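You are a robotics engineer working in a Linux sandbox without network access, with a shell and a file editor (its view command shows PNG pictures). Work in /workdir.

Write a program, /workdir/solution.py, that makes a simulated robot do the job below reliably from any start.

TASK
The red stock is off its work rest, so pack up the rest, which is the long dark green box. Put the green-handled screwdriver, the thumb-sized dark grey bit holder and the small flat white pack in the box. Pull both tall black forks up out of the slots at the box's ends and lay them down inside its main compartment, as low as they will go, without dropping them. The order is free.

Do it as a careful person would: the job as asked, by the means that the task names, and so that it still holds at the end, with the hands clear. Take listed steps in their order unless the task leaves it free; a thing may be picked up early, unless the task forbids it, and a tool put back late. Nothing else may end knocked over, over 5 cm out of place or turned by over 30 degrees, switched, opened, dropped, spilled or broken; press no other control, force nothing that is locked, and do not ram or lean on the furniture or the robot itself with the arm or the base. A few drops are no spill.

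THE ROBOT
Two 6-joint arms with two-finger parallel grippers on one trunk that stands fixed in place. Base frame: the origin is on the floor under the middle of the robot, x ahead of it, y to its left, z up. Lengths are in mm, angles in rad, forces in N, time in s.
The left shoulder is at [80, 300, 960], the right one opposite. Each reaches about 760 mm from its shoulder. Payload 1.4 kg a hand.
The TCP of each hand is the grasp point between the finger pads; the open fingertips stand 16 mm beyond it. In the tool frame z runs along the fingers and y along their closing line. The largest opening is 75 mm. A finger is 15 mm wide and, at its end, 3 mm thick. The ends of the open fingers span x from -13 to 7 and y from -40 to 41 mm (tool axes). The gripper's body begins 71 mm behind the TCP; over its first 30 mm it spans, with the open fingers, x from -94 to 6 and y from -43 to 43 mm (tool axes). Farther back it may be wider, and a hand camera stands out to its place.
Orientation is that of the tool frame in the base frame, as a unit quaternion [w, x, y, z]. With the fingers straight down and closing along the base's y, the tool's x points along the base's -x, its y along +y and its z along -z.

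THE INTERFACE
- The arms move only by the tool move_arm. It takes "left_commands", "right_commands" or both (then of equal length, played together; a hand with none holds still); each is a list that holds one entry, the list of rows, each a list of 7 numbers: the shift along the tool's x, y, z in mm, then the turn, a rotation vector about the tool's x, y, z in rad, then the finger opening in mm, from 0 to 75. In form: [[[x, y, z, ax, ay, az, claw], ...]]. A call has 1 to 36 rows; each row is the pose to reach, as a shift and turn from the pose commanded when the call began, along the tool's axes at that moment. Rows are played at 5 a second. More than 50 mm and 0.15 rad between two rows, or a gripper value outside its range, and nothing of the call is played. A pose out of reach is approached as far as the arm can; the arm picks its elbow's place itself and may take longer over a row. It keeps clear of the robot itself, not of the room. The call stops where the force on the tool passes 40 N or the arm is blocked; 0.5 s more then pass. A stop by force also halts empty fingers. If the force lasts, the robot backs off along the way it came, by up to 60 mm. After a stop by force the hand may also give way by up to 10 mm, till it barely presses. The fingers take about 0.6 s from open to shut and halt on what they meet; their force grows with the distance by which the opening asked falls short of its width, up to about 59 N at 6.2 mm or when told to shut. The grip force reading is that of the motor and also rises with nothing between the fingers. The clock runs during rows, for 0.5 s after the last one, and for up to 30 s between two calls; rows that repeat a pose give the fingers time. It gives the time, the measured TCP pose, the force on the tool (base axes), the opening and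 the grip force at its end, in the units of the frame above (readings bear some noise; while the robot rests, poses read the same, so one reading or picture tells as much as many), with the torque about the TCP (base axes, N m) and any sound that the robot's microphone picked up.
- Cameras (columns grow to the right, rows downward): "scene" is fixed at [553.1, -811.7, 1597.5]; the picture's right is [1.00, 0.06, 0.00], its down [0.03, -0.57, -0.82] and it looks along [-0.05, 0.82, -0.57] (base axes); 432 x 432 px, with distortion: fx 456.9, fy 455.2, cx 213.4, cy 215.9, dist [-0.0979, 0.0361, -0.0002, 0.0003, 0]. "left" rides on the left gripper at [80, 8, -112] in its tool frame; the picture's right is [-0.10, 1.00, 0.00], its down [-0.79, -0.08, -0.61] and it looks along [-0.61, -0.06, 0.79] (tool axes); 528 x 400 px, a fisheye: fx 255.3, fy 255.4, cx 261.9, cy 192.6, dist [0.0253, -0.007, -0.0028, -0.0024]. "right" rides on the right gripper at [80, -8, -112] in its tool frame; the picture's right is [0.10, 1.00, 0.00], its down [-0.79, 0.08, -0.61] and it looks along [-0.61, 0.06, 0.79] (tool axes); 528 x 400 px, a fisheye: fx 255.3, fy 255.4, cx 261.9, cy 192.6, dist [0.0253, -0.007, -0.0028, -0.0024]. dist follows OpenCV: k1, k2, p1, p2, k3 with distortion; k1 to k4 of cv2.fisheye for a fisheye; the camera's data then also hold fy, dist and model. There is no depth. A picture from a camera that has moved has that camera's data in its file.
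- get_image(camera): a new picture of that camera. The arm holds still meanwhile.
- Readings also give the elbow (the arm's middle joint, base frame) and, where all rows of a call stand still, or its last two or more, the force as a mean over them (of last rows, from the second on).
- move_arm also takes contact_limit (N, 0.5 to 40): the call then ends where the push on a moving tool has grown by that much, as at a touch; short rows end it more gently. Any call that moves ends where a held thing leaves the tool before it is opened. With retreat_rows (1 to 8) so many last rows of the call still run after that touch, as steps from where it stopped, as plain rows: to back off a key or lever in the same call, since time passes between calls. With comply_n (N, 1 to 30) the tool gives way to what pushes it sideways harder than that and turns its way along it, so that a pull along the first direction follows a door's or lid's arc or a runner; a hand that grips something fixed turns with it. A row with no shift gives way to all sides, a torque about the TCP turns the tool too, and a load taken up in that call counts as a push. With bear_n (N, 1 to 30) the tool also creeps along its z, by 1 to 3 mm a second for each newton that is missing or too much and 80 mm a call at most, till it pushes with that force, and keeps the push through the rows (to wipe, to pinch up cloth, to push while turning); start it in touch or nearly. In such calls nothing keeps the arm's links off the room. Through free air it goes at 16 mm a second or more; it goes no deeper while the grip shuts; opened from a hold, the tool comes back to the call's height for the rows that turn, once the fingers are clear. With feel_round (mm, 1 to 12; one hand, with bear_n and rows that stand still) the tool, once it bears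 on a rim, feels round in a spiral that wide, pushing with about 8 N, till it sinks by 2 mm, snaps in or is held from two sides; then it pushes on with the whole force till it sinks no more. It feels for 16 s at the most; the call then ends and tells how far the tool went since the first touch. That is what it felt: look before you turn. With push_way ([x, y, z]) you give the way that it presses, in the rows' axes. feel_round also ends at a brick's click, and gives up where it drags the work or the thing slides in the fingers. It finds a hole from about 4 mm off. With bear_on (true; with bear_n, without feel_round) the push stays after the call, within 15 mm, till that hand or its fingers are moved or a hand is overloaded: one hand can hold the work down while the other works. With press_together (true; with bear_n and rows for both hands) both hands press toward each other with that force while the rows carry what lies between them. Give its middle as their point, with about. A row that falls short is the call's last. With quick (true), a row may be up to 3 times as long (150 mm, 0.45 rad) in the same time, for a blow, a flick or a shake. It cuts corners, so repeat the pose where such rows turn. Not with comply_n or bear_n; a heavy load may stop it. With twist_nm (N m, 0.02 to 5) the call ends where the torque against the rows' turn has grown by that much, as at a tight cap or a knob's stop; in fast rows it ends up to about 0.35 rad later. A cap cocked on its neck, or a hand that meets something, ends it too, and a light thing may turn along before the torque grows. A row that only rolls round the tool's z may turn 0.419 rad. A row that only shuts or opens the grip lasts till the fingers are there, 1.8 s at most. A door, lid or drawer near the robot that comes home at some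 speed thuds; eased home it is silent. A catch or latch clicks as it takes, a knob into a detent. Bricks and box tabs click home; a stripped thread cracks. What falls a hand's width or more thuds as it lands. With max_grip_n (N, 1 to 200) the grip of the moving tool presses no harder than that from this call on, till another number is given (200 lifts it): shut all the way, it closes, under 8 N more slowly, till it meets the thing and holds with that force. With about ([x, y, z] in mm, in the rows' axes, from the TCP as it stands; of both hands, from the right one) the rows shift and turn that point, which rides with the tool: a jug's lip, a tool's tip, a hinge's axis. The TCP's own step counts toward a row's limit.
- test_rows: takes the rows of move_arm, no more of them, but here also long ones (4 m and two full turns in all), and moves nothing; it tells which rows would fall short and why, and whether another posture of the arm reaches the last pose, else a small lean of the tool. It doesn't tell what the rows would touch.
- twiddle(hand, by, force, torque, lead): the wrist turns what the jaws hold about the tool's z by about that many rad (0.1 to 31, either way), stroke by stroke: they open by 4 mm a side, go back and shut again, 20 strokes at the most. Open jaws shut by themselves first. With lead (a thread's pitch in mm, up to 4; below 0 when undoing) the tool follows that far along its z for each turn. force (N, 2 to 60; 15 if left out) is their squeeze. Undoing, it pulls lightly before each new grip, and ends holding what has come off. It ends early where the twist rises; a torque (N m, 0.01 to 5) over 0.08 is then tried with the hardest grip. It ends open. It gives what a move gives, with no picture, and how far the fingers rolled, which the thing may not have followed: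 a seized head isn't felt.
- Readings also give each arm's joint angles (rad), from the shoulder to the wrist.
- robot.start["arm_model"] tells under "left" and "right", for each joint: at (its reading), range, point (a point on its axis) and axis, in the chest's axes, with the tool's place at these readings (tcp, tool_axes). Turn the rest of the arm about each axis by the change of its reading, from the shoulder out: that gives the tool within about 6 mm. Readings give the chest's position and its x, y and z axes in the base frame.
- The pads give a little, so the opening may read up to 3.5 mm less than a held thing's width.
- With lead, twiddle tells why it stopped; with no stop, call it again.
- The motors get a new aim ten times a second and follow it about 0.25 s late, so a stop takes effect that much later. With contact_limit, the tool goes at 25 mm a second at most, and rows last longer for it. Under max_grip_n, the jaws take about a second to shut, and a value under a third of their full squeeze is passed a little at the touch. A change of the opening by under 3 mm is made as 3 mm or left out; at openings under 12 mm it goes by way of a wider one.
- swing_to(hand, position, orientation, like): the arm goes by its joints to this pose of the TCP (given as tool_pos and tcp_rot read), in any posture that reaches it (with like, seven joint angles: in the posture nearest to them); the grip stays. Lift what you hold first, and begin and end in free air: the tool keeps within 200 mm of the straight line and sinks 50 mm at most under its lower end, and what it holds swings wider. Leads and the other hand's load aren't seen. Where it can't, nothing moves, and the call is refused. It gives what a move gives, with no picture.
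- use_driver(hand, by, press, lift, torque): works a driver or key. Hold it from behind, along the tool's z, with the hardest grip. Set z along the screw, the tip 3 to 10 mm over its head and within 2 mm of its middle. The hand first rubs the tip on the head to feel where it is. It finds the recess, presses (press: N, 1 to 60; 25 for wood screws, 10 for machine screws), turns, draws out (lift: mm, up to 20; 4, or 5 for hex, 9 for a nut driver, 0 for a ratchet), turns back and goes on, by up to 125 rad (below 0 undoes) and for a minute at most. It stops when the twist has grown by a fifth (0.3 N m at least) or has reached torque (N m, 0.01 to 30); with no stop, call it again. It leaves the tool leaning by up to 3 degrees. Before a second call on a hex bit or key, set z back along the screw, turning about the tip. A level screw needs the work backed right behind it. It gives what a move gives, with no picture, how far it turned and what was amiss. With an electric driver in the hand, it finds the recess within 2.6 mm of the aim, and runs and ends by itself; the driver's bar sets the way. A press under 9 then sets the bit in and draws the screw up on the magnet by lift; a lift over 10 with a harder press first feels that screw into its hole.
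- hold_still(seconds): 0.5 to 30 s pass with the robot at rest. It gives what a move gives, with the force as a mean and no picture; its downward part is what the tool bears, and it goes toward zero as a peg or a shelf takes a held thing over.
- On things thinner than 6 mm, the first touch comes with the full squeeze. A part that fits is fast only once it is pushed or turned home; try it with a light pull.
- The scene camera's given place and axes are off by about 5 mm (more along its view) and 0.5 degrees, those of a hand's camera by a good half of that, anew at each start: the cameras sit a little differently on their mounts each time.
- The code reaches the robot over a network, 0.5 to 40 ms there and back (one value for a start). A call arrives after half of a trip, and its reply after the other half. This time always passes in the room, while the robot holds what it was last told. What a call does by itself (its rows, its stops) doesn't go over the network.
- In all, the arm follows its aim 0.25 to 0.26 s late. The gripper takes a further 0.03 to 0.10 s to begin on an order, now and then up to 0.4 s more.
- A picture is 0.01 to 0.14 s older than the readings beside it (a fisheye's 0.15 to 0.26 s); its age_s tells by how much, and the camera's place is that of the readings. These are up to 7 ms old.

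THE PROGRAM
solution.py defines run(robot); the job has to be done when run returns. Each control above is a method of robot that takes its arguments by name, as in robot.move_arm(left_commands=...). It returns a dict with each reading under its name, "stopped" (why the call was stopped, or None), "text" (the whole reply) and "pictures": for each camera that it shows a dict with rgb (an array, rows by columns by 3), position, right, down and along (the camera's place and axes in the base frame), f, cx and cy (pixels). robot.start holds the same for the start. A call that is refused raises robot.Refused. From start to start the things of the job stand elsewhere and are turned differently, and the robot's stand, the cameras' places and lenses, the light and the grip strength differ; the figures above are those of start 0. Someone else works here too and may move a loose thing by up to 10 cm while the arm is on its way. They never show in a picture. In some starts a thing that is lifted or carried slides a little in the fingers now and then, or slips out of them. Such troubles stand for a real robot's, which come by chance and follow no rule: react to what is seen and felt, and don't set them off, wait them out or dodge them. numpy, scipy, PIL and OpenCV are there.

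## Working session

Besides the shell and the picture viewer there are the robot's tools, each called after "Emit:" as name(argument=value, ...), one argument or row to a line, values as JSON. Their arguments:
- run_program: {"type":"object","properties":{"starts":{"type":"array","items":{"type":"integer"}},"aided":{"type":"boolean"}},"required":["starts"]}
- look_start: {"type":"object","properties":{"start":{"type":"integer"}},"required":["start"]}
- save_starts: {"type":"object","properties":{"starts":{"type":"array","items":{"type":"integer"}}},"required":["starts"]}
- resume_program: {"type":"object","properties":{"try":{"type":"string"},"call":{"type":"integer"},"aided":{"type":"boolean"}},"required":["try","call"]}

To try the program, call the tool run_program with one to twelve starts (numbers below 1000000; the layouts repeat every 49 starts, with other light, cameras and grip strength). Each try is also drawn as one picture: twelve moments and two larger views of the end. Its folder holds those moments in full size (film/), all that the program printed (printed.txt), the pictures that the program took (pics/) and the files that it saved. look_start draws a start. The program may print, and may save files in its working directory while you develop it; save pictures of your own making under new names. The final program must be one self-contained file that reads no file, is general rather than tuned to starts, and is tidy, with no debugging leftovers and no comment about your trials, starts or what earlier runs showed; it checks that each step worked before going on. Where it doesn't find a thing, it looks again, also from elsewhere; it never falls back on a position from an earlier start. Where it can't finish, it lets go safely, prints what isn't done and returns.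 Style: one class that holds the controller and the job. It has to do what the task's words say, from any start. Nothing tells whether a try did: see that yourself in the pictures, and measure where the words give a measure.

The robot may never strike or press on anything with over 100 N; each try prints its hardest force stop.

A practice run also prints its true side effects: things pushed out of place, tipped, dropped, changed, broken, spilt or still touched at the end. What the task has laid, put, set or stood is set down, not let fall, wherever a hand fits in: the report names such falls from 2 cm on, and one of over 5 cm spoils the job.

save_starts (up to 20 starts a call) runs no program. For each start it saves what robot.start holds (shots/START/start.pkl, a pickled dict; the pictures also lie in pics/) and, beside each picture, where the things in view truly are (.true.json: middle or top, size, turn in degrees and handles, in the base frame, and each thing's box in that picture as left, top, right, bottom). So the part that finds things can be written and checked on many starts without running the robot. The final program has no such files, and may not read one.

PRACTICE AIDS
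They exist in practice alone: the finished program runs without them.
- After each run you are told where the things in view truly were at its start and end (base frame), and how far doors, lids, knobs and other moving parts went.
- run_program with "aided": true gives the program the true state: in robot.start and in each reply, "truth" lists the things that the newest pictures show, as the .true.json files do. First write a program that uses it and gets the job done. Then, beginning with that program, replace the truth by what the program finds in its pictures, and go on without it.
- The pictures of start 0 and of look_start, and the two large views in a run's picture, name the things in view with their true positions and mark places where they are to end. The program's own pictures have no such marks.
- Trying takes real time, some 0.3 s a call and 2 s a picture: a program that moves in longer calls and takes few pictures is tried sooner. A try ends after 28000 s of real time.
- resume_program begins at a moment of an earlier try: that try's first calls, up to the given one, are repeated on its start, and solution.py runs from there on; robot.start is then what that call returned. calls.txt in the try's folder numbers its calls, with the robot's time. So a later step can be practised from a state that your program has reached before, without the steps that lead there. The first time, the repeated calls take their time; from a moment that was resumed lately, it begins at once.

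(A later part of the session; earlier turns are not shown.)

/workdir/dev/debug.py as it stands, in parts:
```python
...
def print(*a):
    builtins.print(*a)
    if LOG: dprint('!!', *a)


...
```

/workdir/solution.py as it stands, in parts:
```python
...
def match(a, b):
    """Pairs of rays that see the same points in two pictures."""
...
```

```bash
cd /workdir && sed -n 594,632p runs/032_start331571/debug.txt | cut -c1-170; echo; grep -n -E '^(40[3-9]|41[0-2]) ' runs/024_start158/debug.txt | cut -c1-170; grep -B30 -E '^410 ' runs/024_start158/debug.txt | grep '#' | cut -c1-170
```

```text
493 1072s get_image {'camera': 'scene'}
   # check box 0.41106719367588934 [-0.7 -0.6 -0.  -0.   0.  -0. ]
   # held 0.2158273381294964 [1.1 0.2 0.8 0.1 2.5 0. ]
494 1073s r n 3 at [ -34.  -153.4  169.8] q [ 25.  37.  62.  26. 114. -75.] F [6.0, 3.3, 0.7] w 24.7 50.1  
495 1075s r n 4 at [ -26.  -158.9  167.3] q [ 24.  37.  62.  24. 113. -76.] F [2.8, 0.4, 1.9] w 24.7 49.7  
496 1077s r n 5 at [ -20.  -162.5  146.4] q [ 24.  39.  64.  21. 113. -77.] F [-4.0, -1.3, 0.8] w 24.7 50.0  
497 1078s r n 3 at [ -14.7 -165.7  139.6] q [ 23.  39.  65.  19. 112. -77.] F [-0.6, 0.1, 1.2] w 24.7 50.0  
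498 1080s r n 4 at [  -8.5 -169.7  125.6] q [ 22.  41.  65.  18. 112. -77.] F [-0.6, 1.1, -0.2] w 24.7 50.4  
499 1081s r n 3 at [  -4.4 -175.9  113.6] q [ 22.  42.  67.  16. 111. -78.] F [-1.8, -0.4, 0.0] w 24.7 49.9  
500 1082s r n 4 at [  -0.4 -179.   103.2] q [ 22.  43.  66.  15. 112. -80.] F [-5.9, -2.2, -0.2] w 24.7 50.5  
501 1084s r n 5 at [   1.3 -183.2   93.8] q [ 21.  45.  64.  17. 114. -83.] F [-0.5, 0.0, -0.5] w 24.7 50.0  
502 1086s r n 5 at [   3.1 -184.3   80.9] q [ 22.  47.  64.  18. 115. -85.] F [-7.4, -4.1, -0.2] w 24.7 50.0  
503 1088s r n 3 at [  10.4 -183.3   83.4] q [ 22.  49.  61.  18. 116. -84.] F [-5.4, -1.7, 0.7] w 24.7 50.4  
504 1090s r n 3 at [  10.4 -183.4   83.5] q [ 22.  49.  61.  18. 116. -84.] F [-5.4, -1.5, 2.7] w 24.7 50.0  
505 1093s r n 3 at [  14.  -182.9   81.9] q [ 22.  50.  60.  17. 116. -84.] F [1.5, 1.6, 2.8] w 24.7 50.0  
506 1095s r n 2 at [  13.3 -180.    80.7] q [ 22.  50.  60.  17. 116. -84.] F [-5.2, -2.0, 2.4] w 24.7 50.2  
   # lowered 6.891708502554108
   = narrow rest fork     [   1. -260.  165.] {'yaw': -89.0, 'tilt': 0, 'foot_top_z': [950.0, 1181.0]}
   = wide rest fork       [  33. -109.   64.] {'yaw': -167.0, 'tilt': 92, 'foot_top_z': [919.0, 1008.0]}
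507 1098s r n 6 at [   9.5 -180.4   72.7] q [ 21.  50.  58.  22. 113. -81.] F [-14.5, -5.2, 0.2] w 24.7 49.4  
508 1102s r n 6 at [   9.2 -179.9   70.8] q [ 20.  50.  55.  27. 107. -79.] F [-5.8, -1.8, -0.2] w 25.5 2.7  
509 1104s r n 6 at [  -1.3 -185.1   61.6] q [ 19.  51.  51.  35. 104. -77.] F [-7.7, -1.9, -1.3] w 35.7 1.6  
510 1106s r n 5 at [  -9.5 -190.9   44.3] q [ 18.  53.  48.  41. 100. -75.] F [1.9, 1.0, 0.3] w 50.2 0.0  
511 1109s r n 5 at [  -9.5 -191.5   58. ] q [ 17.  54.  43.  46.  96. -73.] F [-7.7, -1.4, -1.9] w 63.5 0.0  
512 1110s r n 5 at [ -10.5 -191.5   55.4] q [ 15.  57.  35.  53.  92. -72.] F [-9.7, -1.5, -3.3] w 73.0 0.1  
513 1111s r n 3 at [ -17.  -192.4   48. ] q [ 16.  56.  38.  53.  92. -72.] F [8.8, 1.9, 1.2] w 73.0 0.1  
514 1112s r n 3 at [ -15.8 -191.7   61. ] q [ 16.  55.  36.  53.  92. -72.] F [-2.9, -0.2, -2.8] w 73.0 0.0  
515 1113s r n 3 at [ -19.9 -193.4   71.9] q [ 16.  53.  39.  53.  92. -72.] F [12.6, 3.1, 3.5] w 73.0 0.1  
516 1118s r n 5 at [ -18.2 -196.2   82. ] q [ 15.  49.  45.  47.  93. -73.] F [8.5, 2.4, 2.4] w 73.0 0.1  
517 1119s r n 5 at [ -13.5 -196.9   89.7] q [ 16.  48.  47.  44.  94. -70.] F [-0.3, -0.5, -1.7] w 73.0 0.0  
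518 1120s r n 5 at [  -9.  -194.6  114.4] q [ 16.  47.  46.  42.  95. -69.] F [8.6, 2.6, 2.2] w 73.0 0.0  
519 1121s r n 3 at [ -11.6 -192.7  121.7] q [ 17.  46.  46.  42.  97. -68.] F [7.9, 1.6, 2.5] w 73.0 0.1  
520 1122s r n 3 at [ -17.  -193.5  129.4] q [ 17.  45.  46.  43.  98. -68.] F [-5.0, -1.9, -4.5] w 73.0 0.0  
521 1124s r n 11 at [-114.9  -96.1  192.7] q [  34.   36.   48.   63.  111. -104.] F [10.1, 6.4, 5.9] w 73.0 0.0  
522 1125s hold_still {'seconds': 0.7}
523 1127s get_image {'camera': 'right'}
   # look after wide fork 0.5054945054945055 [  20.8 -114.6   23.4] [-0.2  1.  -0. ]
   = wide rest fork       [  21. -114.   24.] {'yaw': 121.0, 'tilt': 90, 'foot_top_z': [912.0, 937.0]}
   # release narrow fork left 1.0 -197.28857403324653 [  7.3 160.   30.5  15.7  23.1   4.   13.3  -1.  -22.9] [[  35.  -120.    56.4]]

486:403 1186s r n 4 at [  1.1 -35.4 126. ] q [ 11.  39.  74.   6.  86. 103.] F [-6.0, -0.8, -0.7] w 24.6 51.0  
487:404 1188s r n 4 at [  5.5 -40.4 111.5] q [ 11.  40.  74.   6.  89. 101.] F [-6.7, -1.6, -1.9] w 24.6 51.0  
488:405 1190s r n 5 at [  9.1 -41.7 105.7] q [ 12.  42.  70.  11.  91. 100.] F [-4.7, -1.6, -2.1] w 24.6 50.8  
489:406 1191s r n 5 at [  9.7 -44.2  93.4] q [ 12.  44.  66.  15.  93. 100.] F [-6.4, -2.7, -3.1] w 24.6 50.5  
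490:407 1197s r n 5 at [ 12.4 -41.5  82.5] q [12. 46. 63. 18. 93. 97.] F [-6.5, -2.1, -2.4] w 24.6 50.7  
491:408 1200s r n 6 at [ 16.8 -44.2  82.6] q [11. 50. 53. 26. 88. 94.] F [-10.3, -0.5, 0.0] w 24.6 51.2  
492:409 1202s r n 3 at [ 19.  -44.3  81.5] q [10. 51. 52. 27. 88. 94.] F [-11.6, -0.5, -0.2] w 24.6 50.9  
493:410 1204s r n 3 at [ 22.9 -45.5  81.4] q [10. 51. 53. 24. 87. 94.] F [-1.7, 0.9, 2.8] w 24.6 50.6  
494:411 1205s r n 3 at [ 23.1 -45.4  79.4] q [10. 51. 53. 24. 87. 94.] F [-0.4, 1.7, 4.0] w 24.6 50.8  
498:412 1209s r n 7 at [ 21.1 -51.5  79.3] q [ 9. 53. 50. 28. 83. 95.] F [-4.6, 1.2, 3.3] w 24.6 51.0  
   # held 0.4444444444444444 [ 3.5 -0.1 -4.7  0.5  0.8  0.3]
   # release wide fork right 1.0 -69.13719121611571 [  1.2  50.6  29.5 -28.   35.1  12.4   5.4  22.8   1.9] [[   5.  -120.    24.5]]
   # release wide fork right -1.0 -65.75274405222544 [  4.5 147.7  41.8  38.1  40.7   4.   22.6  22.9   4.9] [[  20.  -105.    24.5]]
   # check box 0.47280334728033474 [-0.8 -0.  -0.  -0.  -0.  -0. ]
   # held 0.328125 [ 0.5  0.2  1.6  0.2 -0.1  0.2]
```

```bash
cd /workdir && python3 - <<'E'
import glob,re,collections
L=collections.defaultdict(list)
for d in sorted(glob.glob('runs/0*_start*')):
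    m=re.match(r'runs/(\d+)_start(\d+)$',d)
    if m and int(m[1])>=20: L[int(m[2])%49].append(m[1])
for l in range(49): print(l,L[l],end='; ')
print()
print('never since 020',[l for l in range(49) if not L[l]])
print('not since 025',[l for l in range(49) if not [r for r in L[l] if r>='025']])
print('not in 033',[l for l in range(49) if '033' not in L[l]])
E
awk 'length>120' solution.py | wc -l; wc -l solution.py; python3 -m pyflakes solution.py 2>&1 | head; grep -n -E 'note|peek|where\(' solution.py | head -20
```

```text
0 ['029', '031']; 1 ['023', '024']; 2 []; 3 ['025']; 4 ['025']; 5 ['022', '029', '033']; 6 []; 7 []; 8 ['023', '029', '031']; 9 ['022', '029']; 10 ['023', '029', '033']; 11 ['022', '024']; 12 ['025']; 13 ['025', '026', '031', '033']; 14 ['022', '029', '030', '031', '032', '033']; 15 ['023', '029', '031']; 16 ['025']; 17 ['025']; 18 []; 19 ['021', '029']; 20 ['025', '026', '027', '031', '032', '033']; 21 []; 22 []; 23 ['025', '026', '028', '031', '032', '033']; 24 ['029']; 25 []; 26 ['025']; 27 []; 28 ['021']; 29 ['020', '029', '030', '031', '033']; 30 ['020']; 31 []; 32 ['020']; 33 ['029', '030', '031', '033']; 34 ['021']; 35 []; 36 ['025']; 37 ['020', '024', '031', '032', '033']; 38 []; 39 ['025']; 40 ['021', '025']; 41 ['024', '031', '033']; 42 []; 43 ['024']; 44 ['029', '030', '031', '033']; 45 ['024']; 46 ['024']; 47 ['024']; 48 ['033']; 
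never since 020 [2, 6, 7, 18, 21, 22, 25, 27, 31, 35, 38, 42]
not since 025 [1, 2, 6, 7, 11, 18, 21, 22, 25, 27, 28, 30, 31, 32, 34, 35, 38, 42, 43, 45, 46, 47]
not in 033 [0, 1, 2, 3, 4, 6, 7, 8, 9, 11, 12, 15, 16, 17, 18, 19, 21, 22, 24, 25, 26, 27, 28, 30, 31, 32, 34, 35, 36, 38, 39, 40, 42, 43, 45, 46, 47]
0
1631 solution.py
python3.13: No module named pyflakes
212:    height = np.where(holder | ribs, np.maximum(height, 103), height)
214:    return np.where(rounded(x, y, 133, 292, 50) < 0, height, RIM * handles)
809:        tools = np.where(side[:, None, None], fk(side, q + sag(q) + errors[:, :6] + play), np.eye(4))
1200:            ahead = np.where((abs(z) < radius) & (abs(x) < half + 8), y + np.sqrt(abs(radius ** 2 - z ** 2)), -radius)
```

```bash
cd /workdir && cmp solution.py dev/final_033.py && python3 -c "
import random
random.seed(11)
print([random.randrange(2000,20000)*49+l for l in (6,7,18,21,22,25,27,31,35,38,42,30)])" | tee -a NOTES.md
```

```text
[824333, 845649, 823463, 913381, 402900, 394475, 919953, 861892, 396935, 249154, 815059, 585139]
```

Emit:
run_program(
  starts=[824333,845649,823463,913381,402900,394475,919953,861892,396935,249154,815059,585139],
)

```text
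start 824333: the program ran to its end; ended at 977 s after 514 calls; force stops 0; side effects: none; picture: runs/034_start824333/film.png
truly, at the start (base frame, mm): green hex driver middle [371.0, 236.0, 911.0], turned -90.0 degrees; green range box middle [630.0, 60.0, 957.0], turned -90.0 degrees; grey bit holder middle [376.0, 169.0, 926.0], turned -172.0 degrees; white patch pack middle [436.0, -173.0, 925.0], turned 162.0 degrees; narrow rest fork middle [628.0, -200.0, 1065.0], turned -90.0 degrees; wide rest fork middle [628.0, 313.0, 1059.0], turned -90.0 degrees; bore solvent bottle middle [450.0, 500.0, 940.0], turned -90.0 degrees; yellow rag middle [440.0, 515.0, 946.0], its own corners [[429.0, 446.0, 933.0], [426.0, 565.0, 902.0], [459.0, 564.0, 901.0], [488.0, 488.0, 972.0]], 42% lying open; gun oil spray can middle [634.0, 176.0, 942.0], turned -3.0 degrees; oil spray button middle [630.0, 96.0, 942.0], slid to -0.0 (shut 0.0, open 3.0); top tool unit drawer middle [562.0, 465.0, 779.0], slid to 0.0 (shut 0.0, open 475.0); barrelled rifle action middle [402.0, -897.0, 919.0], turned -90.0 degrees; red rifle stock middle [509.0, -792.0, 923.0], turned -90.0 degrees; white degreaser can middle [648.0, 57.0, 938.0], turned -64.0 degrees; steel parts tray middle [650.0, -420.0, 909.0], turned -94.0 degrees; flat black jag case middle [706.0, 191.0, 923.0], turned -90.0 degrees
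truly, at the end (base frame, mm): green hex driver middle [724.0, 11.0, 923.0], turned 12.0 degrees; green range box middle [630.0, 60.0, 957.0], turned -90.0 degrees; grey bit holder middle [564.0, 206.0, 938.0], turned -115.0 degrees; white patch pack middle [563.0, 155.0, 937.0], turned 179.0 degrees; narrow rest fork middle [659.0, -42.0, 949.0], turned 102.0 degrees; wide rest fork middle [658.0, -56.0, 924.0], turned -71.0 degrees; yellow rag middle [440.0, 515.0, 946.0], its own corners [[429.0, 446.0, 933.0], [426.0, 565.0, 902.0], [459.0, 564.0, 901.0], [488.0, 488.0, 972.0]], 42% lying open; bore solvent bottle middle [450.0, 500.0, 940.0], turned -90.0 degrees
truly, parts that move: oil spray button slides from 0 (shut) to 3 (open) mm: -0 at the start, -0 to -0 on the way, -0 at the end; top tool unit drawer slides from 0 (shut) to 475 (open) mm: 0 at the start, 0 to 0 on the way, 0 at the end; second tool unit drawer slides from 0 (shut) to 475 (open) mm: 0 at the start, 0 to 0 on the way, 0 at the end; ink pad lid turns from 0 (shut) to 150 (open) degrees: 150 at the start, 150 to 150 on the way, 150 at the end
All is packed.

start 845649: the program ran to its end; ended at 917 s after 479 calls; force stops 0; side effects: none; picture: runs/034_start845649/film.png
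truly, at the start (base frame, mm): green hex driver middle [371.0, 236.0, 911.0], turned -90.0 degrees; green range box middle [630.0, 60.0, 957.0], turned -90.0 degrees; grey bit holder middle [367.0, 162.0, 926.0], turned 17.0 degrees; white patch pack middle [385.0, -215.0, 925.0], turned 124.0 degrees; narrow rest fork middle [628.0, -200.0, 1065.0], turned -90.0 degrees; wide rest fork middle [628.0, 313.0, 1059.0], turned -90.0 degrees; bore solvent bottle middle [450.0, 500.0, 940.0], turned -90.0 degrees; yellow rag middle [440.0, 515.0, 946.0], its own corners [[429.0, 446.0, 933.0], [426.0, 565.0, 902.0], [459.0, 564.0, 901.0], [488.0, 488.0, 972.0]], 42% lying open; gun oil spray can middle [634.0, 176.0, 942.0], turned -3.0 degrees; oil spray button middle [630.0, 96.0, 942.0], slid to -0.0 (shut 0.0, open 3.0); barrelled rifle action middle [402.0, -897.0, 919.0], turned -90.0 degrees; top tool unit drawer middle [562.0, 465.0, 779.0], slid to 0.0 (shut 0.0, open 475.0); red rifle stock middle [509.0, -792.0, 923.0], turned -90.0 degrees; white degreaser can middle [648.0, 57.0, 938.0], turned -64.0 degrees; flat black jag case middle [706.0, 191.0, 923.0], turned -90.0 degrees; steel parts tray middle [650.0, -420.0, 909.0], turned -94.0 degrees
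truly, at the end (base frame, mm): green hex driver middle [725.0, 15.0, 923.0], turned 177.0 degrees; green range box middle [630.0, 60.0, 957.0], turned -90.0 degrees; grey bit holder middle [558.0, 179.0, 938.0], turned 7.0 degrees; white patch pack middle [580.0, 174.0, 937.0], turned -176.0 degrees; narrow rest fork middle [658.0, -54.0, 949.0], turned 89.0 degrees; wide rest fork middle [664.0, -58.0, 924.0], turned -76.0 degrees; yellow rag middle [440.0, 515.0, 946.0], its own corners [[429.0, 446.0, 933.0], [426.0, 565.0, 902.0], [459.0, 564.0, 901.0], [488.0, 488.0, 972.0]], 42% lying open; bore solvent bottle middle [450.0, 500.0, 940.0], turned -90.0 degrees
truly, parts that move: oil spray button slides from 0 (shut) to 3 (open) mm: -0 at the start, -0 to -0 on the way, -0 at the end; top tool unit drawer slides from 0 (shut) to 475 (open) mm: 0 at the start, 0 to 0 on the way, 0 at the end; second tool unit drawer slides from 0 (shut) to 475 (open) mm: 0 at the start, 0 to 0 on the way, 0 at the end
All is packed.

start 823463: the program ran to its end; ended at 964 s after 487 calls; force stops 0; side effects: none; picture: runs/034_start823463/film.png
truly, at the start (base frame, mm): green hex driver middle [421.0, 286.0, 911.0], turned -90.0 degrees; green range box middle [680.0, 110.0, 957.0], turned -90.0 degrees; grey bit holder middle [410.0, 34.0, 926.0], turned -8.0 degrees; white patch pack middle [488.0, -178.0, 925.0], turned -32.0 degrees; narrow rest fork middle [678.0, -150.0, 1065.0], turned -90.0 degrees; wide rest fork middle [678.0, 363.0, 1059.0], turned -90.0 degrees; yellow rag middle [490.0, 565.0, 946.0], its own corners [[479.0, 496.0, 933.0], [476.0, 615.0, 902.0], [509.0, 614.0, 901.0], [538.0, 538.0, 972.0]], 42% lying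 open; bore solvent bottle middle [500.0, 550.0, 940.0], turned -90.0 degrees; top tool unit drawer middle [612.0, 515.0, 779.0], slid to 0.0 (shut 0.0, open 475.0); job card middle [672.0, 680.0, 900.0], its own corners [[631.0, 741.0, 900.0], [637.0, 615.0, 900.0], [713.0, 619.0, 900.0], [707.0, 745.0, 900.0]], 100% lying open; right counter cupboard door middle [414.0, -382.0, 511.0], turned to 0.0 degrees (shut 0.0, open 108.0); steel parts tray middle [700.0, -370.0, 909.0], turned -94.0 degrees; second tool unit drawer middle [612.0, 515.0, 635.0], slid to 0.0 (shut 0.0, open 475.0)
truly, at the end (base frame, mm): green hex driver middle [775.0, -13.0, 923.0], turned 4.0 degrees; green range box middle [680.0, 110.0, 957.0], turned -90.0 degrees; grey bit holder middle [621.0, 253.0, 938.0], turned 19.0 degrees; white patch pack middle [615.0, 202.0, 937.0], turned 1.0 degrees; narrow rest fork middle [709.0, 0.0, 949.0], turned 123.0 degrees; wide rest fork middle [708.0, -4.0, 924.0], turned -65.0 degrees; yellow rag middle [490.0, 565.0, 946.0], its own corners [[479.0, 496.0, 933.0], [476.0, 615.0, 902.0], [509.0, 614.0, 901.0], [538.0, 538.0, 972.0]], 42% lying open; bore solvent bottle middle [500.0, 550.0, 940.0], turned -90.0 degrees
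truly, parts that move: top tool unit drawer slides from 0 (shut) to 475 (open) mm: 0 at the start, 0 to 0 on the way, 0 at the end; right counter cupboard door turns from 0 (shut) to 108 (open) degrees: 0 at the start, 0 to 0 on the way, 0 at the end; second tool unit drawer slides from 0 (shut) to 475 (open) mm: 0 at the start, 0 to 0 on the way, 0 at the end; oil spray button slides from 0 (shut) to 3 (open) mm: -0 at the start, -0 to -0 on the way, -0 at the end; left counter cupboard door turns from 0 (shut) to 108 (open) degrees: 0 at the start, 0 to 0 on the way, 0 at the end
All is packed.

start 913381: the program ran to its end; ended at 1033 s after 511 calls; force stops 0; side effects: none; picture: runs/034_start913381/film.png
truly, at the start (base frame, mm): green hex driver middle [371.0, 136.0, 911.0], turned -90.0 degrees; green range box middle [630.0, -40.0, 957.0], turned -90.0 degrees; grey bit holder middle [436.0, 15.0, 926.0], turned -50.0 degrees; white patch pack middle [444.0, -223.0, 925.0], turned 45.0 degrees; narrow rest fork middle [628.0, -300.0, 1065.0], turned -90.0 degrees; wide rest fork middle [628.0, 213.0, 1059.0], turned -90.0 degrees; yellow rag middle [440.0, 415.0, 946.0], its own corners [[429.0, 346.0, 933.0], [426.0, 465.0, 902.0], [459.0, 464.0, 901.0], [488.0, 388.0, 972.0]], 42% lying open; bore solvent bottle middle [450.0, 400.0, 940.0], turned -90.0 degrees; top tool unit drawer middle [562.0, 365.0, 779.0], slid to 0.0 (shut 0.0, open 475.0); gun oil spray can middle [634.0, 76.0, 942.0], turned -3.0 degrees; job card middle [622.0, 530.0, 900.0], its own corners [[581.0, 591.0, 900.0], [587.0, 465.0, 900.0], [663.0, 469.0, 900.0], [657.0, 595.0, 900.0]], 100% lying open; steel parts tray middle [650.0, -520.0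, 909.0], turned -94.0 degrees; oil spray button middle [630.0, -4.0, 942.0], slid to -0.0 (shut 0.0, open 3.0)
truly, at the end (base frame, mm): green hex driver middle [726.0, -126.0, 923.0], turned -180.0 degrees; green range box middle [632.0, -40.0, 957.0], turned -90.0 degrees; grey bit holder middle [560.0, 108.0, 938.0], turned 45.0 degrees; white patch pack middle [574.0, 42.0, 937.0], turned 104.0 degrees; narrow rest fork middle [673.0, -152.0, 949.0], turned -117.0 degrees; wide rest fork middle [655.0, -156.0, 924.0], turned 64.0 degrees; yellow rag middle [440.0, 415.0, 946.0], its own corners [[429.0, 346.0, 933.0], [426.0, 465.0, 902.0], [459.0, 464.0, 901.0], [488.0, 388.0, 972.0]], 42% lying open; bore solvent bottle middle [450.0, 400.0, 940.0], turned -90.0 degrees
truly, parts that move: top tool unit drawer slides from 0 (shut) to 475 (open) mm: 0 at the start, 0 to 0 on the way, 0 at the end; oil spray button slides from 0 (shut) to 3 (open) mm: -0 at the start, -0 to -0 on the way, -0 at the end; left counter cupboard door turns from 0 (shut) to 108 (open) degrees: 0 at the start, 0 to 0 on the way, 0 at the end
All is packed.

start 402900: the program ran to its end; ended at 1059 s after 549 calls; force stops 0; side effects: none; picture: runs/034_start402900/film.png
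truly, at the start (base frame, mm): green hex driver middle [371.0, 136.0, 911.0], turned -90.0 degrees; green range box middle [630.0, -40.0, 957.0], turned -90.0 degrees; grey bit holder middle [452.0, -132.0, 926.0], turned -1.0 degrees; white patch pack middle [362.0, -141.0, 925.0], turned 106.0 degrees; narrow rest fork middle [628.0, -300.0, 1065.0], turned -90.0 degrees; wide rest fork middle [628.0, 213.0, 1059.0], turned -90.0 degrees; yellow rag middle [440.0, 415.0, 946.0], its own corners [[429.0, 346.0, 933.0], [426.0, 465.0, 902.0], [459.0, 464.0, 901.0], [488.0, 388.0, 972.0]], 42% lying open; bore solvent bottle middle [450.0, 400.0, 940.0], turned -90.0 degrees; top tool unit drawer middle [562.0, 365.0, 779.0], slid to 0.0 (shut 0.0, open 475.0); gun oil spray can middle [634.0, 76.0, 942.0], turned -3.0 degrees; job card middle [622.0, 530.0, 900.0], its own corners [[581.0, 591.0, 900.0], [587.0, 465.0, 900.0], [663.0, 469.0, 900.0], [657.0, 595.0, 900.0]], 100% lying open; steel parts tray middle [650.0, -520.0, 909.0], turned -94.0 degrees
truly, at the end (base frame, mm): green hex driver middle [724.0, -148.0, 923.0], turned -180.0 degrees; green range box middle [630.0, -40.0, 957.0], turned -90.0 degrees; grey bit holder middle [564.0, 106.0, 938.0], turned 18.0 degrees; white patch pack middle [571.0, 51.0, 937.0], turned 179.0 degrees; narrow rest fork middle [668.0, -155.0, 949.0], turned -115.0 degrees; wide rest fork middle [653.0, -150.0, 924.0], turned 65.0 degrees; yellow rag middle [440.0, 415.0, 946.0], its own corners [[429.0, 346.0, 933.0], [426.0, 465.0, 902.0], [459.0, 464.0, 901.0], [488.0, 388.0, 972.0]], 42% lying open; bore solvent bottle middle [450.0, 400.0, 940.0], turned -90.0 degrees
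truly, parts that move: top tool unit drawer slides from 0 (shut) to 475 (open) mm: 0 at the start, 0 to 0 on the way, 0 at the end; oil spray button slides from 0 (shut) to 3 (open) mm: -0 at the start, -0 to -0 on the way, -0 at the end; left counter cupboard door turns from 0 (shut) to 108 (open) degrees: 0 at the start, 0 to 0 on the way, 0 at the end
All is packed.

start 394475: the program ran to its end; ended at 980 s after 495 calls; force stops 0; side effects: none; picture: runs/034_start394475/film.png
truly, at the start (base frame, mm): green hex driver middle [421.0, 286.0, 911.0], turned -90.0 degrees; green range box middle [680.0, 110.0, 957.0], turned -90.0 degrees; grey bit holder middle [452.0, 70.0, 926.0], turned -52.0 degrees; white patch pack middle [490.0, -142.0, 925.0], turned 154.0 degrees; narrow rest fork middle [678.0, -150.0, 1065.0], turned -90.0 degrees; wide rest fork middle [678.0, 363.0, 1059.0], turned -90.0 degrees; yellow rag middle [490.0, 565.0, 946.0], its own corners [[479.0, 496.0, 933.0], [476.0, 615.0, 902.0], [509.0, 614.0, 901.0], [538.0, 538.0, 972.0]], 42% lying open; top tool unit drawer middle [612.0, 515.0, 779.0], slid to 0.0 (shut 0.0, open 475.0); right counter cupboard door middle [414.0, -382.0, 511.0], turned to 0.0 degrees (shut 0.0, open 108.0); steel parts tray middle [700.0, -370.0, 909.0], turned -94.0 degrees; second tool unit drawer middle [612.0, 515.0, 635.0], slid to 0.0 (shut 0.0, open 475.0)
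truly, at the end (base frame, mm): green hex driver middle [772.0, 45.0, 923.0], turned 1.0 degrees; green range box middle [680.0, 110.0, 957.0], turned -90.0 degrees; grey bit holder middle [624.0, 259.0, 938.0], turned 36.0 degrees; white patch pack middle [619.0, 207.0, 937.0], turned -180.0 degrees; narrow rest fork middle [717.0, -2.0, 949.0], turned 157.0 degrees; wide rest fork middle [703.0, -4.0, 924.0], turned -46.0 degrees; yellow rag middle [490.0, 565.0, 946.0], its own corners [[479.0, 496.0, 933.0], [476.0, 615.0, 902.0], [509.0, 614.0, 901.0], [538.0, 538.0, 972.0]], 42% lying open; bore solvent bottle middle [500.0, 550.0, 940.0], turned -90.0 degrees
truly, parts that move: top tool unit drawer slides from 0 (shut) to 475 (open) mm: 0 at the start, 0 to 0 on the way, 0 at the end; right counter cupboard door turns from 0 (shut) to 108 (open) degrees: 0 at the start, 0 to 0 on the way, 0 at the end; second tool unit drawer slides from 0 (shut) to 475 (open) mm: 0 at the start, 0 to 0 on the way, 0 at the end; oil spray button slides from 0 (shut) to 3 (open) mm: -0 at the start, -0 to -0 on the way, -0 at the end; left counter cupboard door turns from 0 (shut) to 108 (open) degrees: 0 at the start, 0 to 0 on the way, 0 at the end; ink pad lid turns from 0 (shut) to 150 (open) degrees: 150 at the start, 150 to 150 on the way, 150 at the end
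All is packed.

start 919953: the program ran to its end; ended at 913 s after 455 calls; force stops 0; side effects: none; picture: runs/034_start919953/film.png
truly, at the start (base frame, mm): green hex driver middle [421.0, 286.0, 911.0], turned -90.0 degrees; green range box middle [680.0, 110.0, 957.0], turned -90.0 degrees; grey bit holder middle [416.0, 29.0, 926.0], turned -170.0 degrees; white patch pack middle [521.0, -83.0, 925.0], turned -13.0 degrees; narrow rest fork middle [678.0, -150.0, 1065.0], turned -90.0 degrees; wide rest fork middle [678.0, 363.0, 1059.0], turned -90.0 degrees; yellow rag middle [490.0, 565.0, 946.0], its own corners [[479.0, 496.0, 933.0], [476.0, 615.0, 902.0], [509.0, 614.0, 901.0], [538.0, 538.0, 972.0]], 42% lying open; bore solvent bottle middle [500.0, 550.0, 940.0], turned -90.0 degrees; top tool unit drawer middle [612.0, 515.0, 779.0], slid to 0.0 (shut 0.0, open 475.0); right counter cupboard door middle [414.0, -382.0, 511.0], turned to 0.0 degrees (shut 0.0, open 108.0); steel parts tray middle [700.0, -370.0, 909.0], turned -94.0 degrees; job card middle [672.0, 680.0, 900.0], its own corners [[631.0, 741.0, 900.0], [637.0, 615.0, 900.0], [713.0, 619.0, 900.0], [707.0, 745.0, 900.0]], 100% lying open; second tool unit drawer middle [612.0, 515.0, 635.0], slid to 0.0 (shut 0.0, open 475.0)
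truly, at the end (base frame, mm): green hex driver middle [772.0, 49.0, 923.0], turned 6.0 degrees; green range box middle [680.0, 110.0, 957.0], turned -90.0 degrees; grey bit holder middle [622.0, 254.0, 938.0], turned 139.0 degrees; white patch pack middle [624.0, 200.0, 937.0], turned 1.0 degrees; narrow rest fork middle [715.0, -2.0, 949.0], turned 162.0 degrees; wide rest fork middle [699.0, -11.0, 924.0], turned -35.0 degrees; yellow rag middle [490.0, 565.0, 946.0], its own corners [[479.0, 496.0, 933.0], [476.0, 615.0, 902.0], [509.0, 614.0, 901.0], [538.0, 538.0, 972.0]], 42% lying open; bore solvent bottle middle [500.0, 550.0, 940.0], turned -90.0 degrees
truly, parts that move: top tool unit drawer slides from 0 (shut) to 475 (open) mm: 0 at the start, 0 to 0 on the way, 0 at the end; right counter cupboard door turns from 0 (shut) to 108 (open) degrees: 0 at the start, 0 to 0 on the way, 0 at the end; second tool unit drawer slides from 0 (shut) to 475 (open) mm: 0 at the start, 0 to 0 on the way, 0 at the end; oil spray button slides from 0 (shut) to 3 (open) mm: -0 at the start, -0 to -0 on the way, -0 at the end; left counter cupboard door turns from 0 (shut) to 108 (open) degrees: 0 at the start, 0 to 0 on the way, 0 at the end
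All is packed.

start 861892: the program ran to its end; ended at 975 s after 492 calls; force stops 0; side effects: none; picture: runs/034_start861892/film.png
truly, at the start (base frame, mm): green hex driver middle [421.0, 286.0, 911.0], turned -90.0 degrees; green range box middle [680.0, 110.0, 957.0], turned -90.0 degrees; grey bit holder middle [427.0, 162.0, 926.0], turned -31.0 degrees; white patch pack middle [480.0, -119.0, 925.0], turned -179.0 degrees; narrow rest fork middle [678.0, -150.0, 1065.0], turned -90.0 degrees; wide rest fork middle [678.0, 363.0, 1059.0], turned -90.0 degrees; yellow rag middle [490.0, 565.0, 946.0], its own corners [[479.0, 496.0, 933.0], [476.0, 615.0, 902.0], [509.0, 614.0, 901.0], [538.0, 538.0, 972.0]], 42% lying open; top tool unit drawer middle [612.0, 515.0, 779.0], slid to 0.0 (shut 0.0, open 475.0); job card middle [672.0, 680.0, 900.0], its own corners [[631.0, 741.0, 900.0], [637.0, 615.0, 900.0], [713.0, 619.0, 900.0], [707.0, 745.0, 900.0]], 100% lying open; right counter cupboard door middle [414.0, -382.0, 511.0], turned to 0.0 degrees (shut 0.0, open 108.0); steel parts tray middle [700.0, -370.0, 909.0], turned -94.0 degrees; second tool unit drawer middle [612.0, 515.0, 635.0], slid to 0.0 (shut 0.0, open 475.0)
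truly, at the end (base frame, mm): green hex driver middle [774.0, 50.0, 923.0], turned 3.0 degrees; green range box middle [681.0, 110.0, 957.0], turned -90.0 degrees; grey bit holder middle [623.0, 258.0, 938.0], turned -113.0 degrees; white patch pack middle [627.0, 193.0, 937.0], turned -86.0 degrees; narrow rest fork middle [716.0, 6.0, 949.0], turned 100.0 degrees; wide rest fork middle [707.0, -2.0, 924.0], turned -56.0 degrees; yellow rag middle [490.0, 565.0, 946.0], its own corners [[479.0, 496.0, 933.0], [476.0, 615.0, 902.0], [509.0, 614.0, 901.0], [538.0, 538.0, 972.0]], 42% lying open; bore solvent bottle middle [500.0, 550.0, 940.0], turned -90.0 degrees
truly, parts that move: top tool unit drawer slides from 0 (shut) to 475 (open) mm: 0 at the start, 0 to 0 on the way, 0 at the end; right counter cupboard door turns from 0 (shut) to 108 (open) degrees: 0 at the start, 0 to 0 on the way, 0 at the end; second tool unit drawer slides from 0 (shut) to 475 (open) mm: 0 at the start, 0 to 0 on the way, 0 at the end; oil spray button slides from 0 (shut) to 3 (open) mm: -0 at the start, -0 to -0 on the way, -0 at the end; left counter cupboard door turns from 0 (shut) to 108 (open) degrees: 0 at the start, 0 to 0 on the way, 0 at the end
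All is packed.

start 396935: the program ran to its end; ended at 1203 s after 592 calls; force stops 0; side effects: none; picture: runs/034_start396935/film.png
truly, at the start (base frame, mm): green hex driver middle [421.0, 286.0, 911.0], turned -90.0 degrees; green range box middle [680.0, 110.0, 957.0], turned -90.0 degrees; grey bit holder middle [519.0, 90.0, 926.0], turned -56.0 degrees; white patch pack middle [438.0, 56.0, 925.0], turned -20.0 degrees; narrow rest fork middle [678.0, -150.0, 1065.0], turned -90.0 degrees; wide rest fork middle [678.0, 363.0, 1059.0], turned -90.0 degrees; yellow rag middle [490.0, 565.0, 946.0], its own corners [[479.0, 496.0, 933.0], [476.0, 615.0, 902.0], [509.0, 614.0, 901.0], [538.0, 538.0, 972.0]], 42% lying open; bore solvent bottle middle [500.0, 550.0, 940.0], turned -90.0 degrees; top tool unit drawer middle [612.0, 515.0, 779.0], slid to 0.0 (shut 0.0, open 475.0); right counter cupboard door middle [414.0, -382.0, 511.0], turned to 0.0 degrees (shut 0.0, open 108.0); steel parts tray middle [700.0, -370.0, 909.0], turned -94.0 degrees; job card middle [672.0, 680.0, 900.0], its own corners [[631.0, 741.0, 900.0], [637.0, 615.0, 900.0], [713.0, 619.0, 900.0], [707.0, 745.0, 900.0]], 100% lying open; second tool unit drawer middle [612.0, 515.0, 635.0], slid to 0.0 (shut 0.0, open 475.0)
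truly, at the end (base frame, mm): green hex driver middle [774.0, 49.0, 923.0], turned 2.0 degrees; green range box middle [680.0, 110.0, 957.0], turned -90.0 degrees; grey bit holder middle [614.0, 249.0, 938.0], turned -53.0 degrees; white patch pack middle [622.0, 210.0, 937.0], turned 90.0 degrees; narrow rest fork middle [709.0, 3.0, 949.0], turned 117.0 degrees; wide rest fork middle [706.0, -2.0, 924.0], turned -70.0 degrees; yellow rag middle [490.0, 565.0, 946.0], its own corners [[479.0, 496.0, 933.0], [476.0, 615.0, 902.0], [509.0, 614.0, 901.0], [538.0, 538.0, 972.0]], 42% lying open; bore solvent bottle middle [500.0, 550.0, 940.0], turned -90.0 degrees
truly, parts that move: top tool unit drawer slides from 0 (shut) to 475 (open) mm: 0 at the start, 0 to 0 on the way, 0 at the end; right counter cupboard door turns from 0 (shut) to 108 (open) degrees: 0 at the start, 0 to 0 on the way, 0 at the end; second tool unit drawer slides from 0 (shut) to 475 (open) mm: 0 at the start, 0 to 0 on the way, 0 at the end; oil spray button slides from 0 (shut) to 3 (open) mm: -0 at the start, -0 to -0 on the way, -0 at the end; left counter cupboard door turns from 0 (shut) to 108 (open) degrees: 0 at the start, 0 to 0 on the way, 0 at the end; ink pad lid turns from 0 (shut) to 150 (open) degrees: 150 at the start, 150 to 150 on the way, 150 at the end
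making room: it is no longer where it was
All is packed.

start 249154: the program ran to its end; ended at 1023 s after 496 calls; force stops 0; side effects: none; picture: runs/034_start249154/film.png
truly, at the start (base frame, mm): green hex driver middle [371.0, 136.0, 911.0], turned -90.0 degrees; green range box middle [630.0, -40.0, 957.0], turned -90.0 degrees; grey bit holder middle [360.0, -175.0, 926.0], turned 22.0 degrees; white patch pack middle [464.0, -194.0, 925.0], turned -136.0 degrees; narrow rest fork middle [628.0, -300.0, 1065.0], turned -90.0 degrees; wide rest fork middle [628.0, 213.0, 1059.0], turned -90.0 degrees; yellow rag middle [440.0, 415.0, 946.0], its own corners [[429.0, 346.0, 933.0], [426.0, 465.0, 902.0], [459.0, 464.0, 901.0], [488.0, 388.0, 972.0]], 42% lying open; bore solvent bottle middle [450.0, 400.0, 940.0], turned -90.0 degrees; top tool unit drawer middle [562.0, 365.0, 779.0], slid to 0.0 (shut 0.0, open 475.0); gun oil spray can middle [634.0, 76.0, 942.0], turned -3.0 degrees; job card middle [622.0, 530.0, 900.0], its own corners [[581.0, 591.0, 900.0], [587.0, 465.0, 900.0], [663.0, 469.0, 900.0], [657.0, 595.0, 900.0]], 100% lying open; steel parts tray middle [650.0, -520.0, 909.0], turned -94.0 degrees
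truly, at the end (base frame, mm): green hex driver middle [725.0, -133.0, 923.0], turned -180.0 degrees; green range box middle [630.0, -40.0, 957.0], turned -90.0 degrees; grey bit holder middle [567.0, 105.0, 938.0], turned 83.0 degrees; white patch pack middle [576.0, 40.0, 937.0], turned -85.0 degrees; narrow rest fork middle [650.0, -150.0, 949.0], turned -81.0 degrees; wide rest fork middle [659.0, -156.0, 924.0], turned 92.0 degrees; yellow rag middle [440.0, 415.0, 946.0], its own corners [[429.0, 346.0, 933.0], [426.0, 465.0, 902.0], [459.0, 464.0, 901.0], [488.0, 388.0, 972.0]], 42% lying open; bore solvent bottle middle [450.0, 400.0, 940.0], turned -90.0 degrees
truly, parts that move: top tool unit drawer slides from 0 (shut) to 475 (open) mm: 0 at the start, 0 to 0 on the way, 0 at the end; oil spray button slides from 0 (shut) to 3 (open) mm: -0 at the start, -0 to -0 on the way, -0 at the end; left counter cupboard door turns from 0 (shut) to 108 (open) degrees: 0 at the start, 0 to 0 on the way, 0 at the end
making room: it is no longer where it was
All is packed.

start 815059: the program ran to its end; ended at 1092 s after 531 calls; force stops 0; side effects: none; picture: runs/034_start815059/film.png
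truly, at the start (base frame, mm): green hex driver middle [371.0, 136.0, 911.0], turned -90.0 degrees; green range box middle [630.0, -40.0, 957.0], turned -90.0 degrees; grey bit holder middle [345.0, -152.0, 926.0], turned 109.0 degrees; white patch pack middle [464.0, -252.0, 925.0], turned -16.0 degrees; narrow rest fork middle [628.0, -300.0, 1065.0], turned -90.0 degrees; wide rest fork middle [628.0, 213.0, 1059.0], turned -90.0 degrees; yellow rag middle [440.0, 415.0, 946.0], its own corners [[429.0, 346.0, 933.0], [426.0, 465.0, 902.0], [459.0, 464.0, 901.0], [488.0, 388.0, 972.0]], 42% lying open; bore solvent bottle middle [450.0, 400.0, 940.0], turned -90.0 degrees; top tool unit drawer middle [562.0, 365.0, 779.0], slid to 0.0 (shut 0.0, open 475.0); gun oil spray can middle [634.0, 76.0, 942.0], turned -3.0 degrees; job card middle [622.0, 530.0, 900.0], its own corners [[581.0, 591.0, 900.0], [587.0, 465.0, 900.0], [663.0, 469.0, 900.0], [657.0, 595.0, 900.0]], 100% lying open; steel parts tray middle [650.0, -520.0, 909.0], turned -94.0 degrees
truly, at the end (base frame, mm): green hex driver middle [724.0, -144.0, 923.0], turned -179.0 degrees; green range box middle [630.0, -40.0, 957.0], turned -90.0 degrees; grey bit holder middle [573.0, 105.0, 938.0], turned 132.0 degrees; white patch pack middle [572.0, 44.0, 937.0], turned 9.0 degrees; narrow rest fork middle [665.0, -154.0, 949.0], turned -104.0 degrees; wide rest fork middle [655.0, -155.0, 924.0], turned 71.0 degrees; yellow rag middle [440.0, 415.0, 946.0], its own corners [[429.0, 346.0, 933.0], [426.0, 465.0, 902.0], [459.0, 464.0, 901.0], [488.0, 388.0, 972.0]], 42% lying open; bore solvent bottle middle [450.0, 400.0, 940.0], turned -90.0 degrees
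truly, parts that move: top tool unit drawer slides from 0 (shut) to 475 (open) mm: 0 at the start, 0 to 0 on the way, 0 at the end; oil spray button slides from 0 (shut) to 3 (open) mm: -0 at the start, -0 to -0 on the way, -0 at the end; left counter cupboard door turns from 0 (shut) to 108 (open) degrees: 0 at the start, 0 to 0 on the way, 0 at the end
All is packed.

start 585139: the program ran to its end; ended at 955 s after 485 calls; force stops 0; side effects: none; picture: runs/034_start585139/film.png
truly, at the start (base frame, mm): green hex driver middle [421.0, 286.0, 911.0], turned -90.0 degrees; green range box middle [680.0, 110.0, 957.0], turned -90.0 degrees; grey bit holder middle [428.0, 87.0, 926.0], turned 46.0 degrees; white patch pack middle [496.0, -110.0, 925.0], turned 1.0 degrees; narrow rest fork middle [678.0, -150.0, 1065.0], turned -90.0 degrees; wide rest fork middle [678.0, 363.0, 1059.0], turned -90.0 degrees; yellow rag middle [490.0, 565.0, 946.0], its own corners [[479.0, 496.0, 933.0], [476.0, 615.0, 902.0], [509.0, 614.0, 901.0], [538.0, 538.0, 972.0]], 42% lying open; bore solvent bottle middle [500.0, 550.0, 940.0], turned -90.0 degrees; top tool unit drawer middle [612.0, 515.0, 779.0], slid to 0.0 (shut 0.0, open 475.0); job card middle [672.0, 680.0, 900.0], its own corners [[631.0, 741.0, 900.0], [637.0, 615.0, 900.0], [713.0, 619.0, 900.0], [707.0, 745.0, 900.0]], 100% lying open; right counter cupboard door middle [414.0, -382.0, 511.0], turned to 0.0 degrees (shut 0.0, open 108.0); steel parts tray middle [700.0, -370.0, 909.0], turned -94.0 degrees; second tool unit drawer middle [612.0, 515.0, 635.0], slid to 0.0 (shut 0.0, open 475.0)
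truly, at the end (base frame, mm): green hex driver middle [775.0, 32.0, 923.0], turned -2.0 degrees; green range box middle [680.0, 110.0, 957.0], turned -90.0 degrees; grey bit holder middle [623.0, 257.0, 938.0], turned 123.0 degrees; white patch pack middle [621.0, 202.0, 937.0], turned 0.0 degrees; narrow rest fork middle [720.0, -5.0, 949.0], turned 141.0 degrees; wide rest fork middle [702.0, -8.0, 924.0], turned -42.0 degrees; yellow rag middle [490.0, 565.0, 946.0], its own corners [[479.0, 496.0, 933.0], [476.0, 615.0, 902.0], [509.0, 614.0, 901.0], [538.0, 538.0, 972.0]], 42% lying open; bore solvent bottle middle [500.0, 550.0, 940.0], turned -90.0 degrees
truly, parts that move: top tool unit drawer slides from 0 (shut) to 475 (open) mm: 0 at the start, 0 to 0 on the way, 0 at the end; right counter cupboard door turns from 0 (shut) to 108 (open) degrees: 0 at the start, 0 to 0 on the way, 0 at the end; second tool unit drawer slides from 0 (shut) to 475 (open) mm: 0 at the start, 0 to 0 on the way, 0 at the end; oil spray button slides from 0 (shut) to 3 (open) mm: -0 at the start, -0 to -0 on the way, -0 at the end; left counter cupboard door turns from 0 (shut) to 108 (open) degrees: 0 at the start, 0 to 0 on the way, 0 at the end; ink pad lid turns from 0 (shut) to 150 (open) degrees: 150 at the start, 150 to 150 on the way, 150 at the end
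All is packed.
```

```bash
cd /workdir; sed -n 1,40p dev/t63.py; ls runs/034_start824333/pics | head -6; cat runs/034_start824333/pics/$(ls runs/034_start824333/pics | grep scene.json | head -1); python3 -c "
from PIL import Image; import glob
print(Image.open(sorted(glob.glob('/workdir/runs/034_start824333/film/*'))[-1]).size)"; grep -n -A14 'def shaded' src/edges.py
```

```text
"""replay: poses of degreaser and screwdriver from an unaided run's pictures, with the calibration of the debug repeat; then the wide fork's plans"""
import sys, pickle, json, copy
from PIL import Image
exec(open('/workdir/dev/lib.py').read())
np.set_printoptions(precision=1, suppress=True, linewidth=220)
class P(Packer):
    def note(self, name, *v):
        if name in ('release','look after'): print('  #', name, *v)
def state_before(folder, word):
    x=pickle.load(open(folder+'/log.pkl','rb')); n=pickle.load(open(folder+'/notes.pkl','rb'))
    i=[e[0] for e in n['release'] if e[1]==word][0]
    class R: start=x[i][2] if 'time' in x[i][2] else x[i][3]['last']
    p=P(R); p.__dict__.update(copy.deepcopy(x[i+1][3]['own'])); p.state=x[i][3]['last']; p.map_box()
    return p,x
def view_of(p,x,f,hand):
    ref=next(r['pictures'][hand] for n,a,r,o in x if n=='get_image' and a['camera']==hand)
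    o=next(o for n,a,r,o in x if n=='get_image' and a['camera']==hand)
    def M(v):
        T=shift(*v['position']); T[:3,:3]=Rotation.from_matrix(np.c_[v['right'],v['down'],v['along']]).as_matrix(); return T
    mount=inv(fk(SIDE[hand],np.array(o['last'][hand+'_joint angles'])[JOINTS]))@M(ref)
    v=json.load(open(f+'.json')); v['rgb']=np.array(Image.open(f+'.png').convert('RGB'))
    q=ik(SIDE[hand],M(v)@inv(mount)); keep=p.state
    p.state=dict(keep); a=np.zeros(7); a[JOINTS]=q; p.state[hand+'_joint angles']=a; p.state[hand+'_grip_width']=v.get('w',40)
    v.update(camera=hand,q=q,mount=mount); v=shaded(dict(v,mask=p.unhidden(v))); p.state=keep
    return v
if __name__=='__main__':
    s=sys.argv[1]; p,x=state_before('/workdir/runs/030_start'+s,'wide fork')
    for name,pics,reach in (('degreaser',sys.argv[2].split(','),(15,30,.4)),('screwdriver',sys.argv[3].split(','),REACH['screwdriver'])):
        vs=[view_of(p,x,'/workdir/runs/029_start%s/pics/%s_left'%(s,k),'left') for k in pics]
        it=iter(vs+vs); p.vantage=lambda *a,**k: next(it)
        print(name,'repeat:',p.packed[name][:3,3],p.packed[name][:3,2])
        if name=='screwdriver' and len(sys.argv)>4: p.packed[name]=shift(*p.packed[name][:3,3]+[-20,float(sys.argv[4]),0])@shift(*-p.packed[name][:3,3])@p.packed[name]
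        p.look_after(name,reach)
    print('short',-apply(p.packed['degreaser'], SHAPES['degreaser']['dense'])[:, 1].min())
    for way in (1,-1):
        places=p.resting_places('wide fork',way)
        print(way,[(int(T[0,3]+100*T[0,2]),int(T[2,3]+100*T[2,2]),int(c)) for T,c in zip(*places)])
        for hand in SIDE: p.plan_release(hand,'wide fork',places)
000_left.json
000_left.png
000_right.json
000_right.png
000_scene.json
000_scene.png
{"position": [902.5, -936.5, 1880.7], "right": [0.871, 0.4912, 0.0], "down": [0.3093, -0.5484, -0.7769], "along": [-0.3816, 0.6767, -0.6296], "f": 498.4, "cx": 213.4, "cy": 215.9, "fy": 496.5, "dist": [-0.0979, 0.0361, -0.0002, 0.0003, 0], "model": "radial", "age_s": 0.105}(640, 400)
122:def shaded(view, plain=1, green=0):
123-    """A picture with its grey values and their slopes; what is green can be made to count as dark."""
124-    rgb = 255 * (view['rgb'].astype(np.float32) / 255) ** 0.65
125-    grey = plain * rgb.mean(2) - green * cv2.GaussianBlur(rgb @ np.float32([-0.5, 1, -0.5]), (0, 0), 1)
126-    smooth = cv2.GaussianBlur(grey, (0, 0), 0.7)
127-    return dict(view, grey=grey, slope=np.dstack([cv2.Sobel(smooth, -1, 1, 0), cv2.Sobel(smooth, -1, 0, 1)]) / 8)
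128-
129-
130-def hide(view, mask, points):
131-    """Clears the part of a mask that a convex thing covers."""
132-    if points[:, 2].min() > 0:
133-        cv2.fillConvexPoly(mask, cv2.convexHull(project(view, points).astype(np.int32)), 0)
134-
135-
136-def silhouette(view, T, edges):
```

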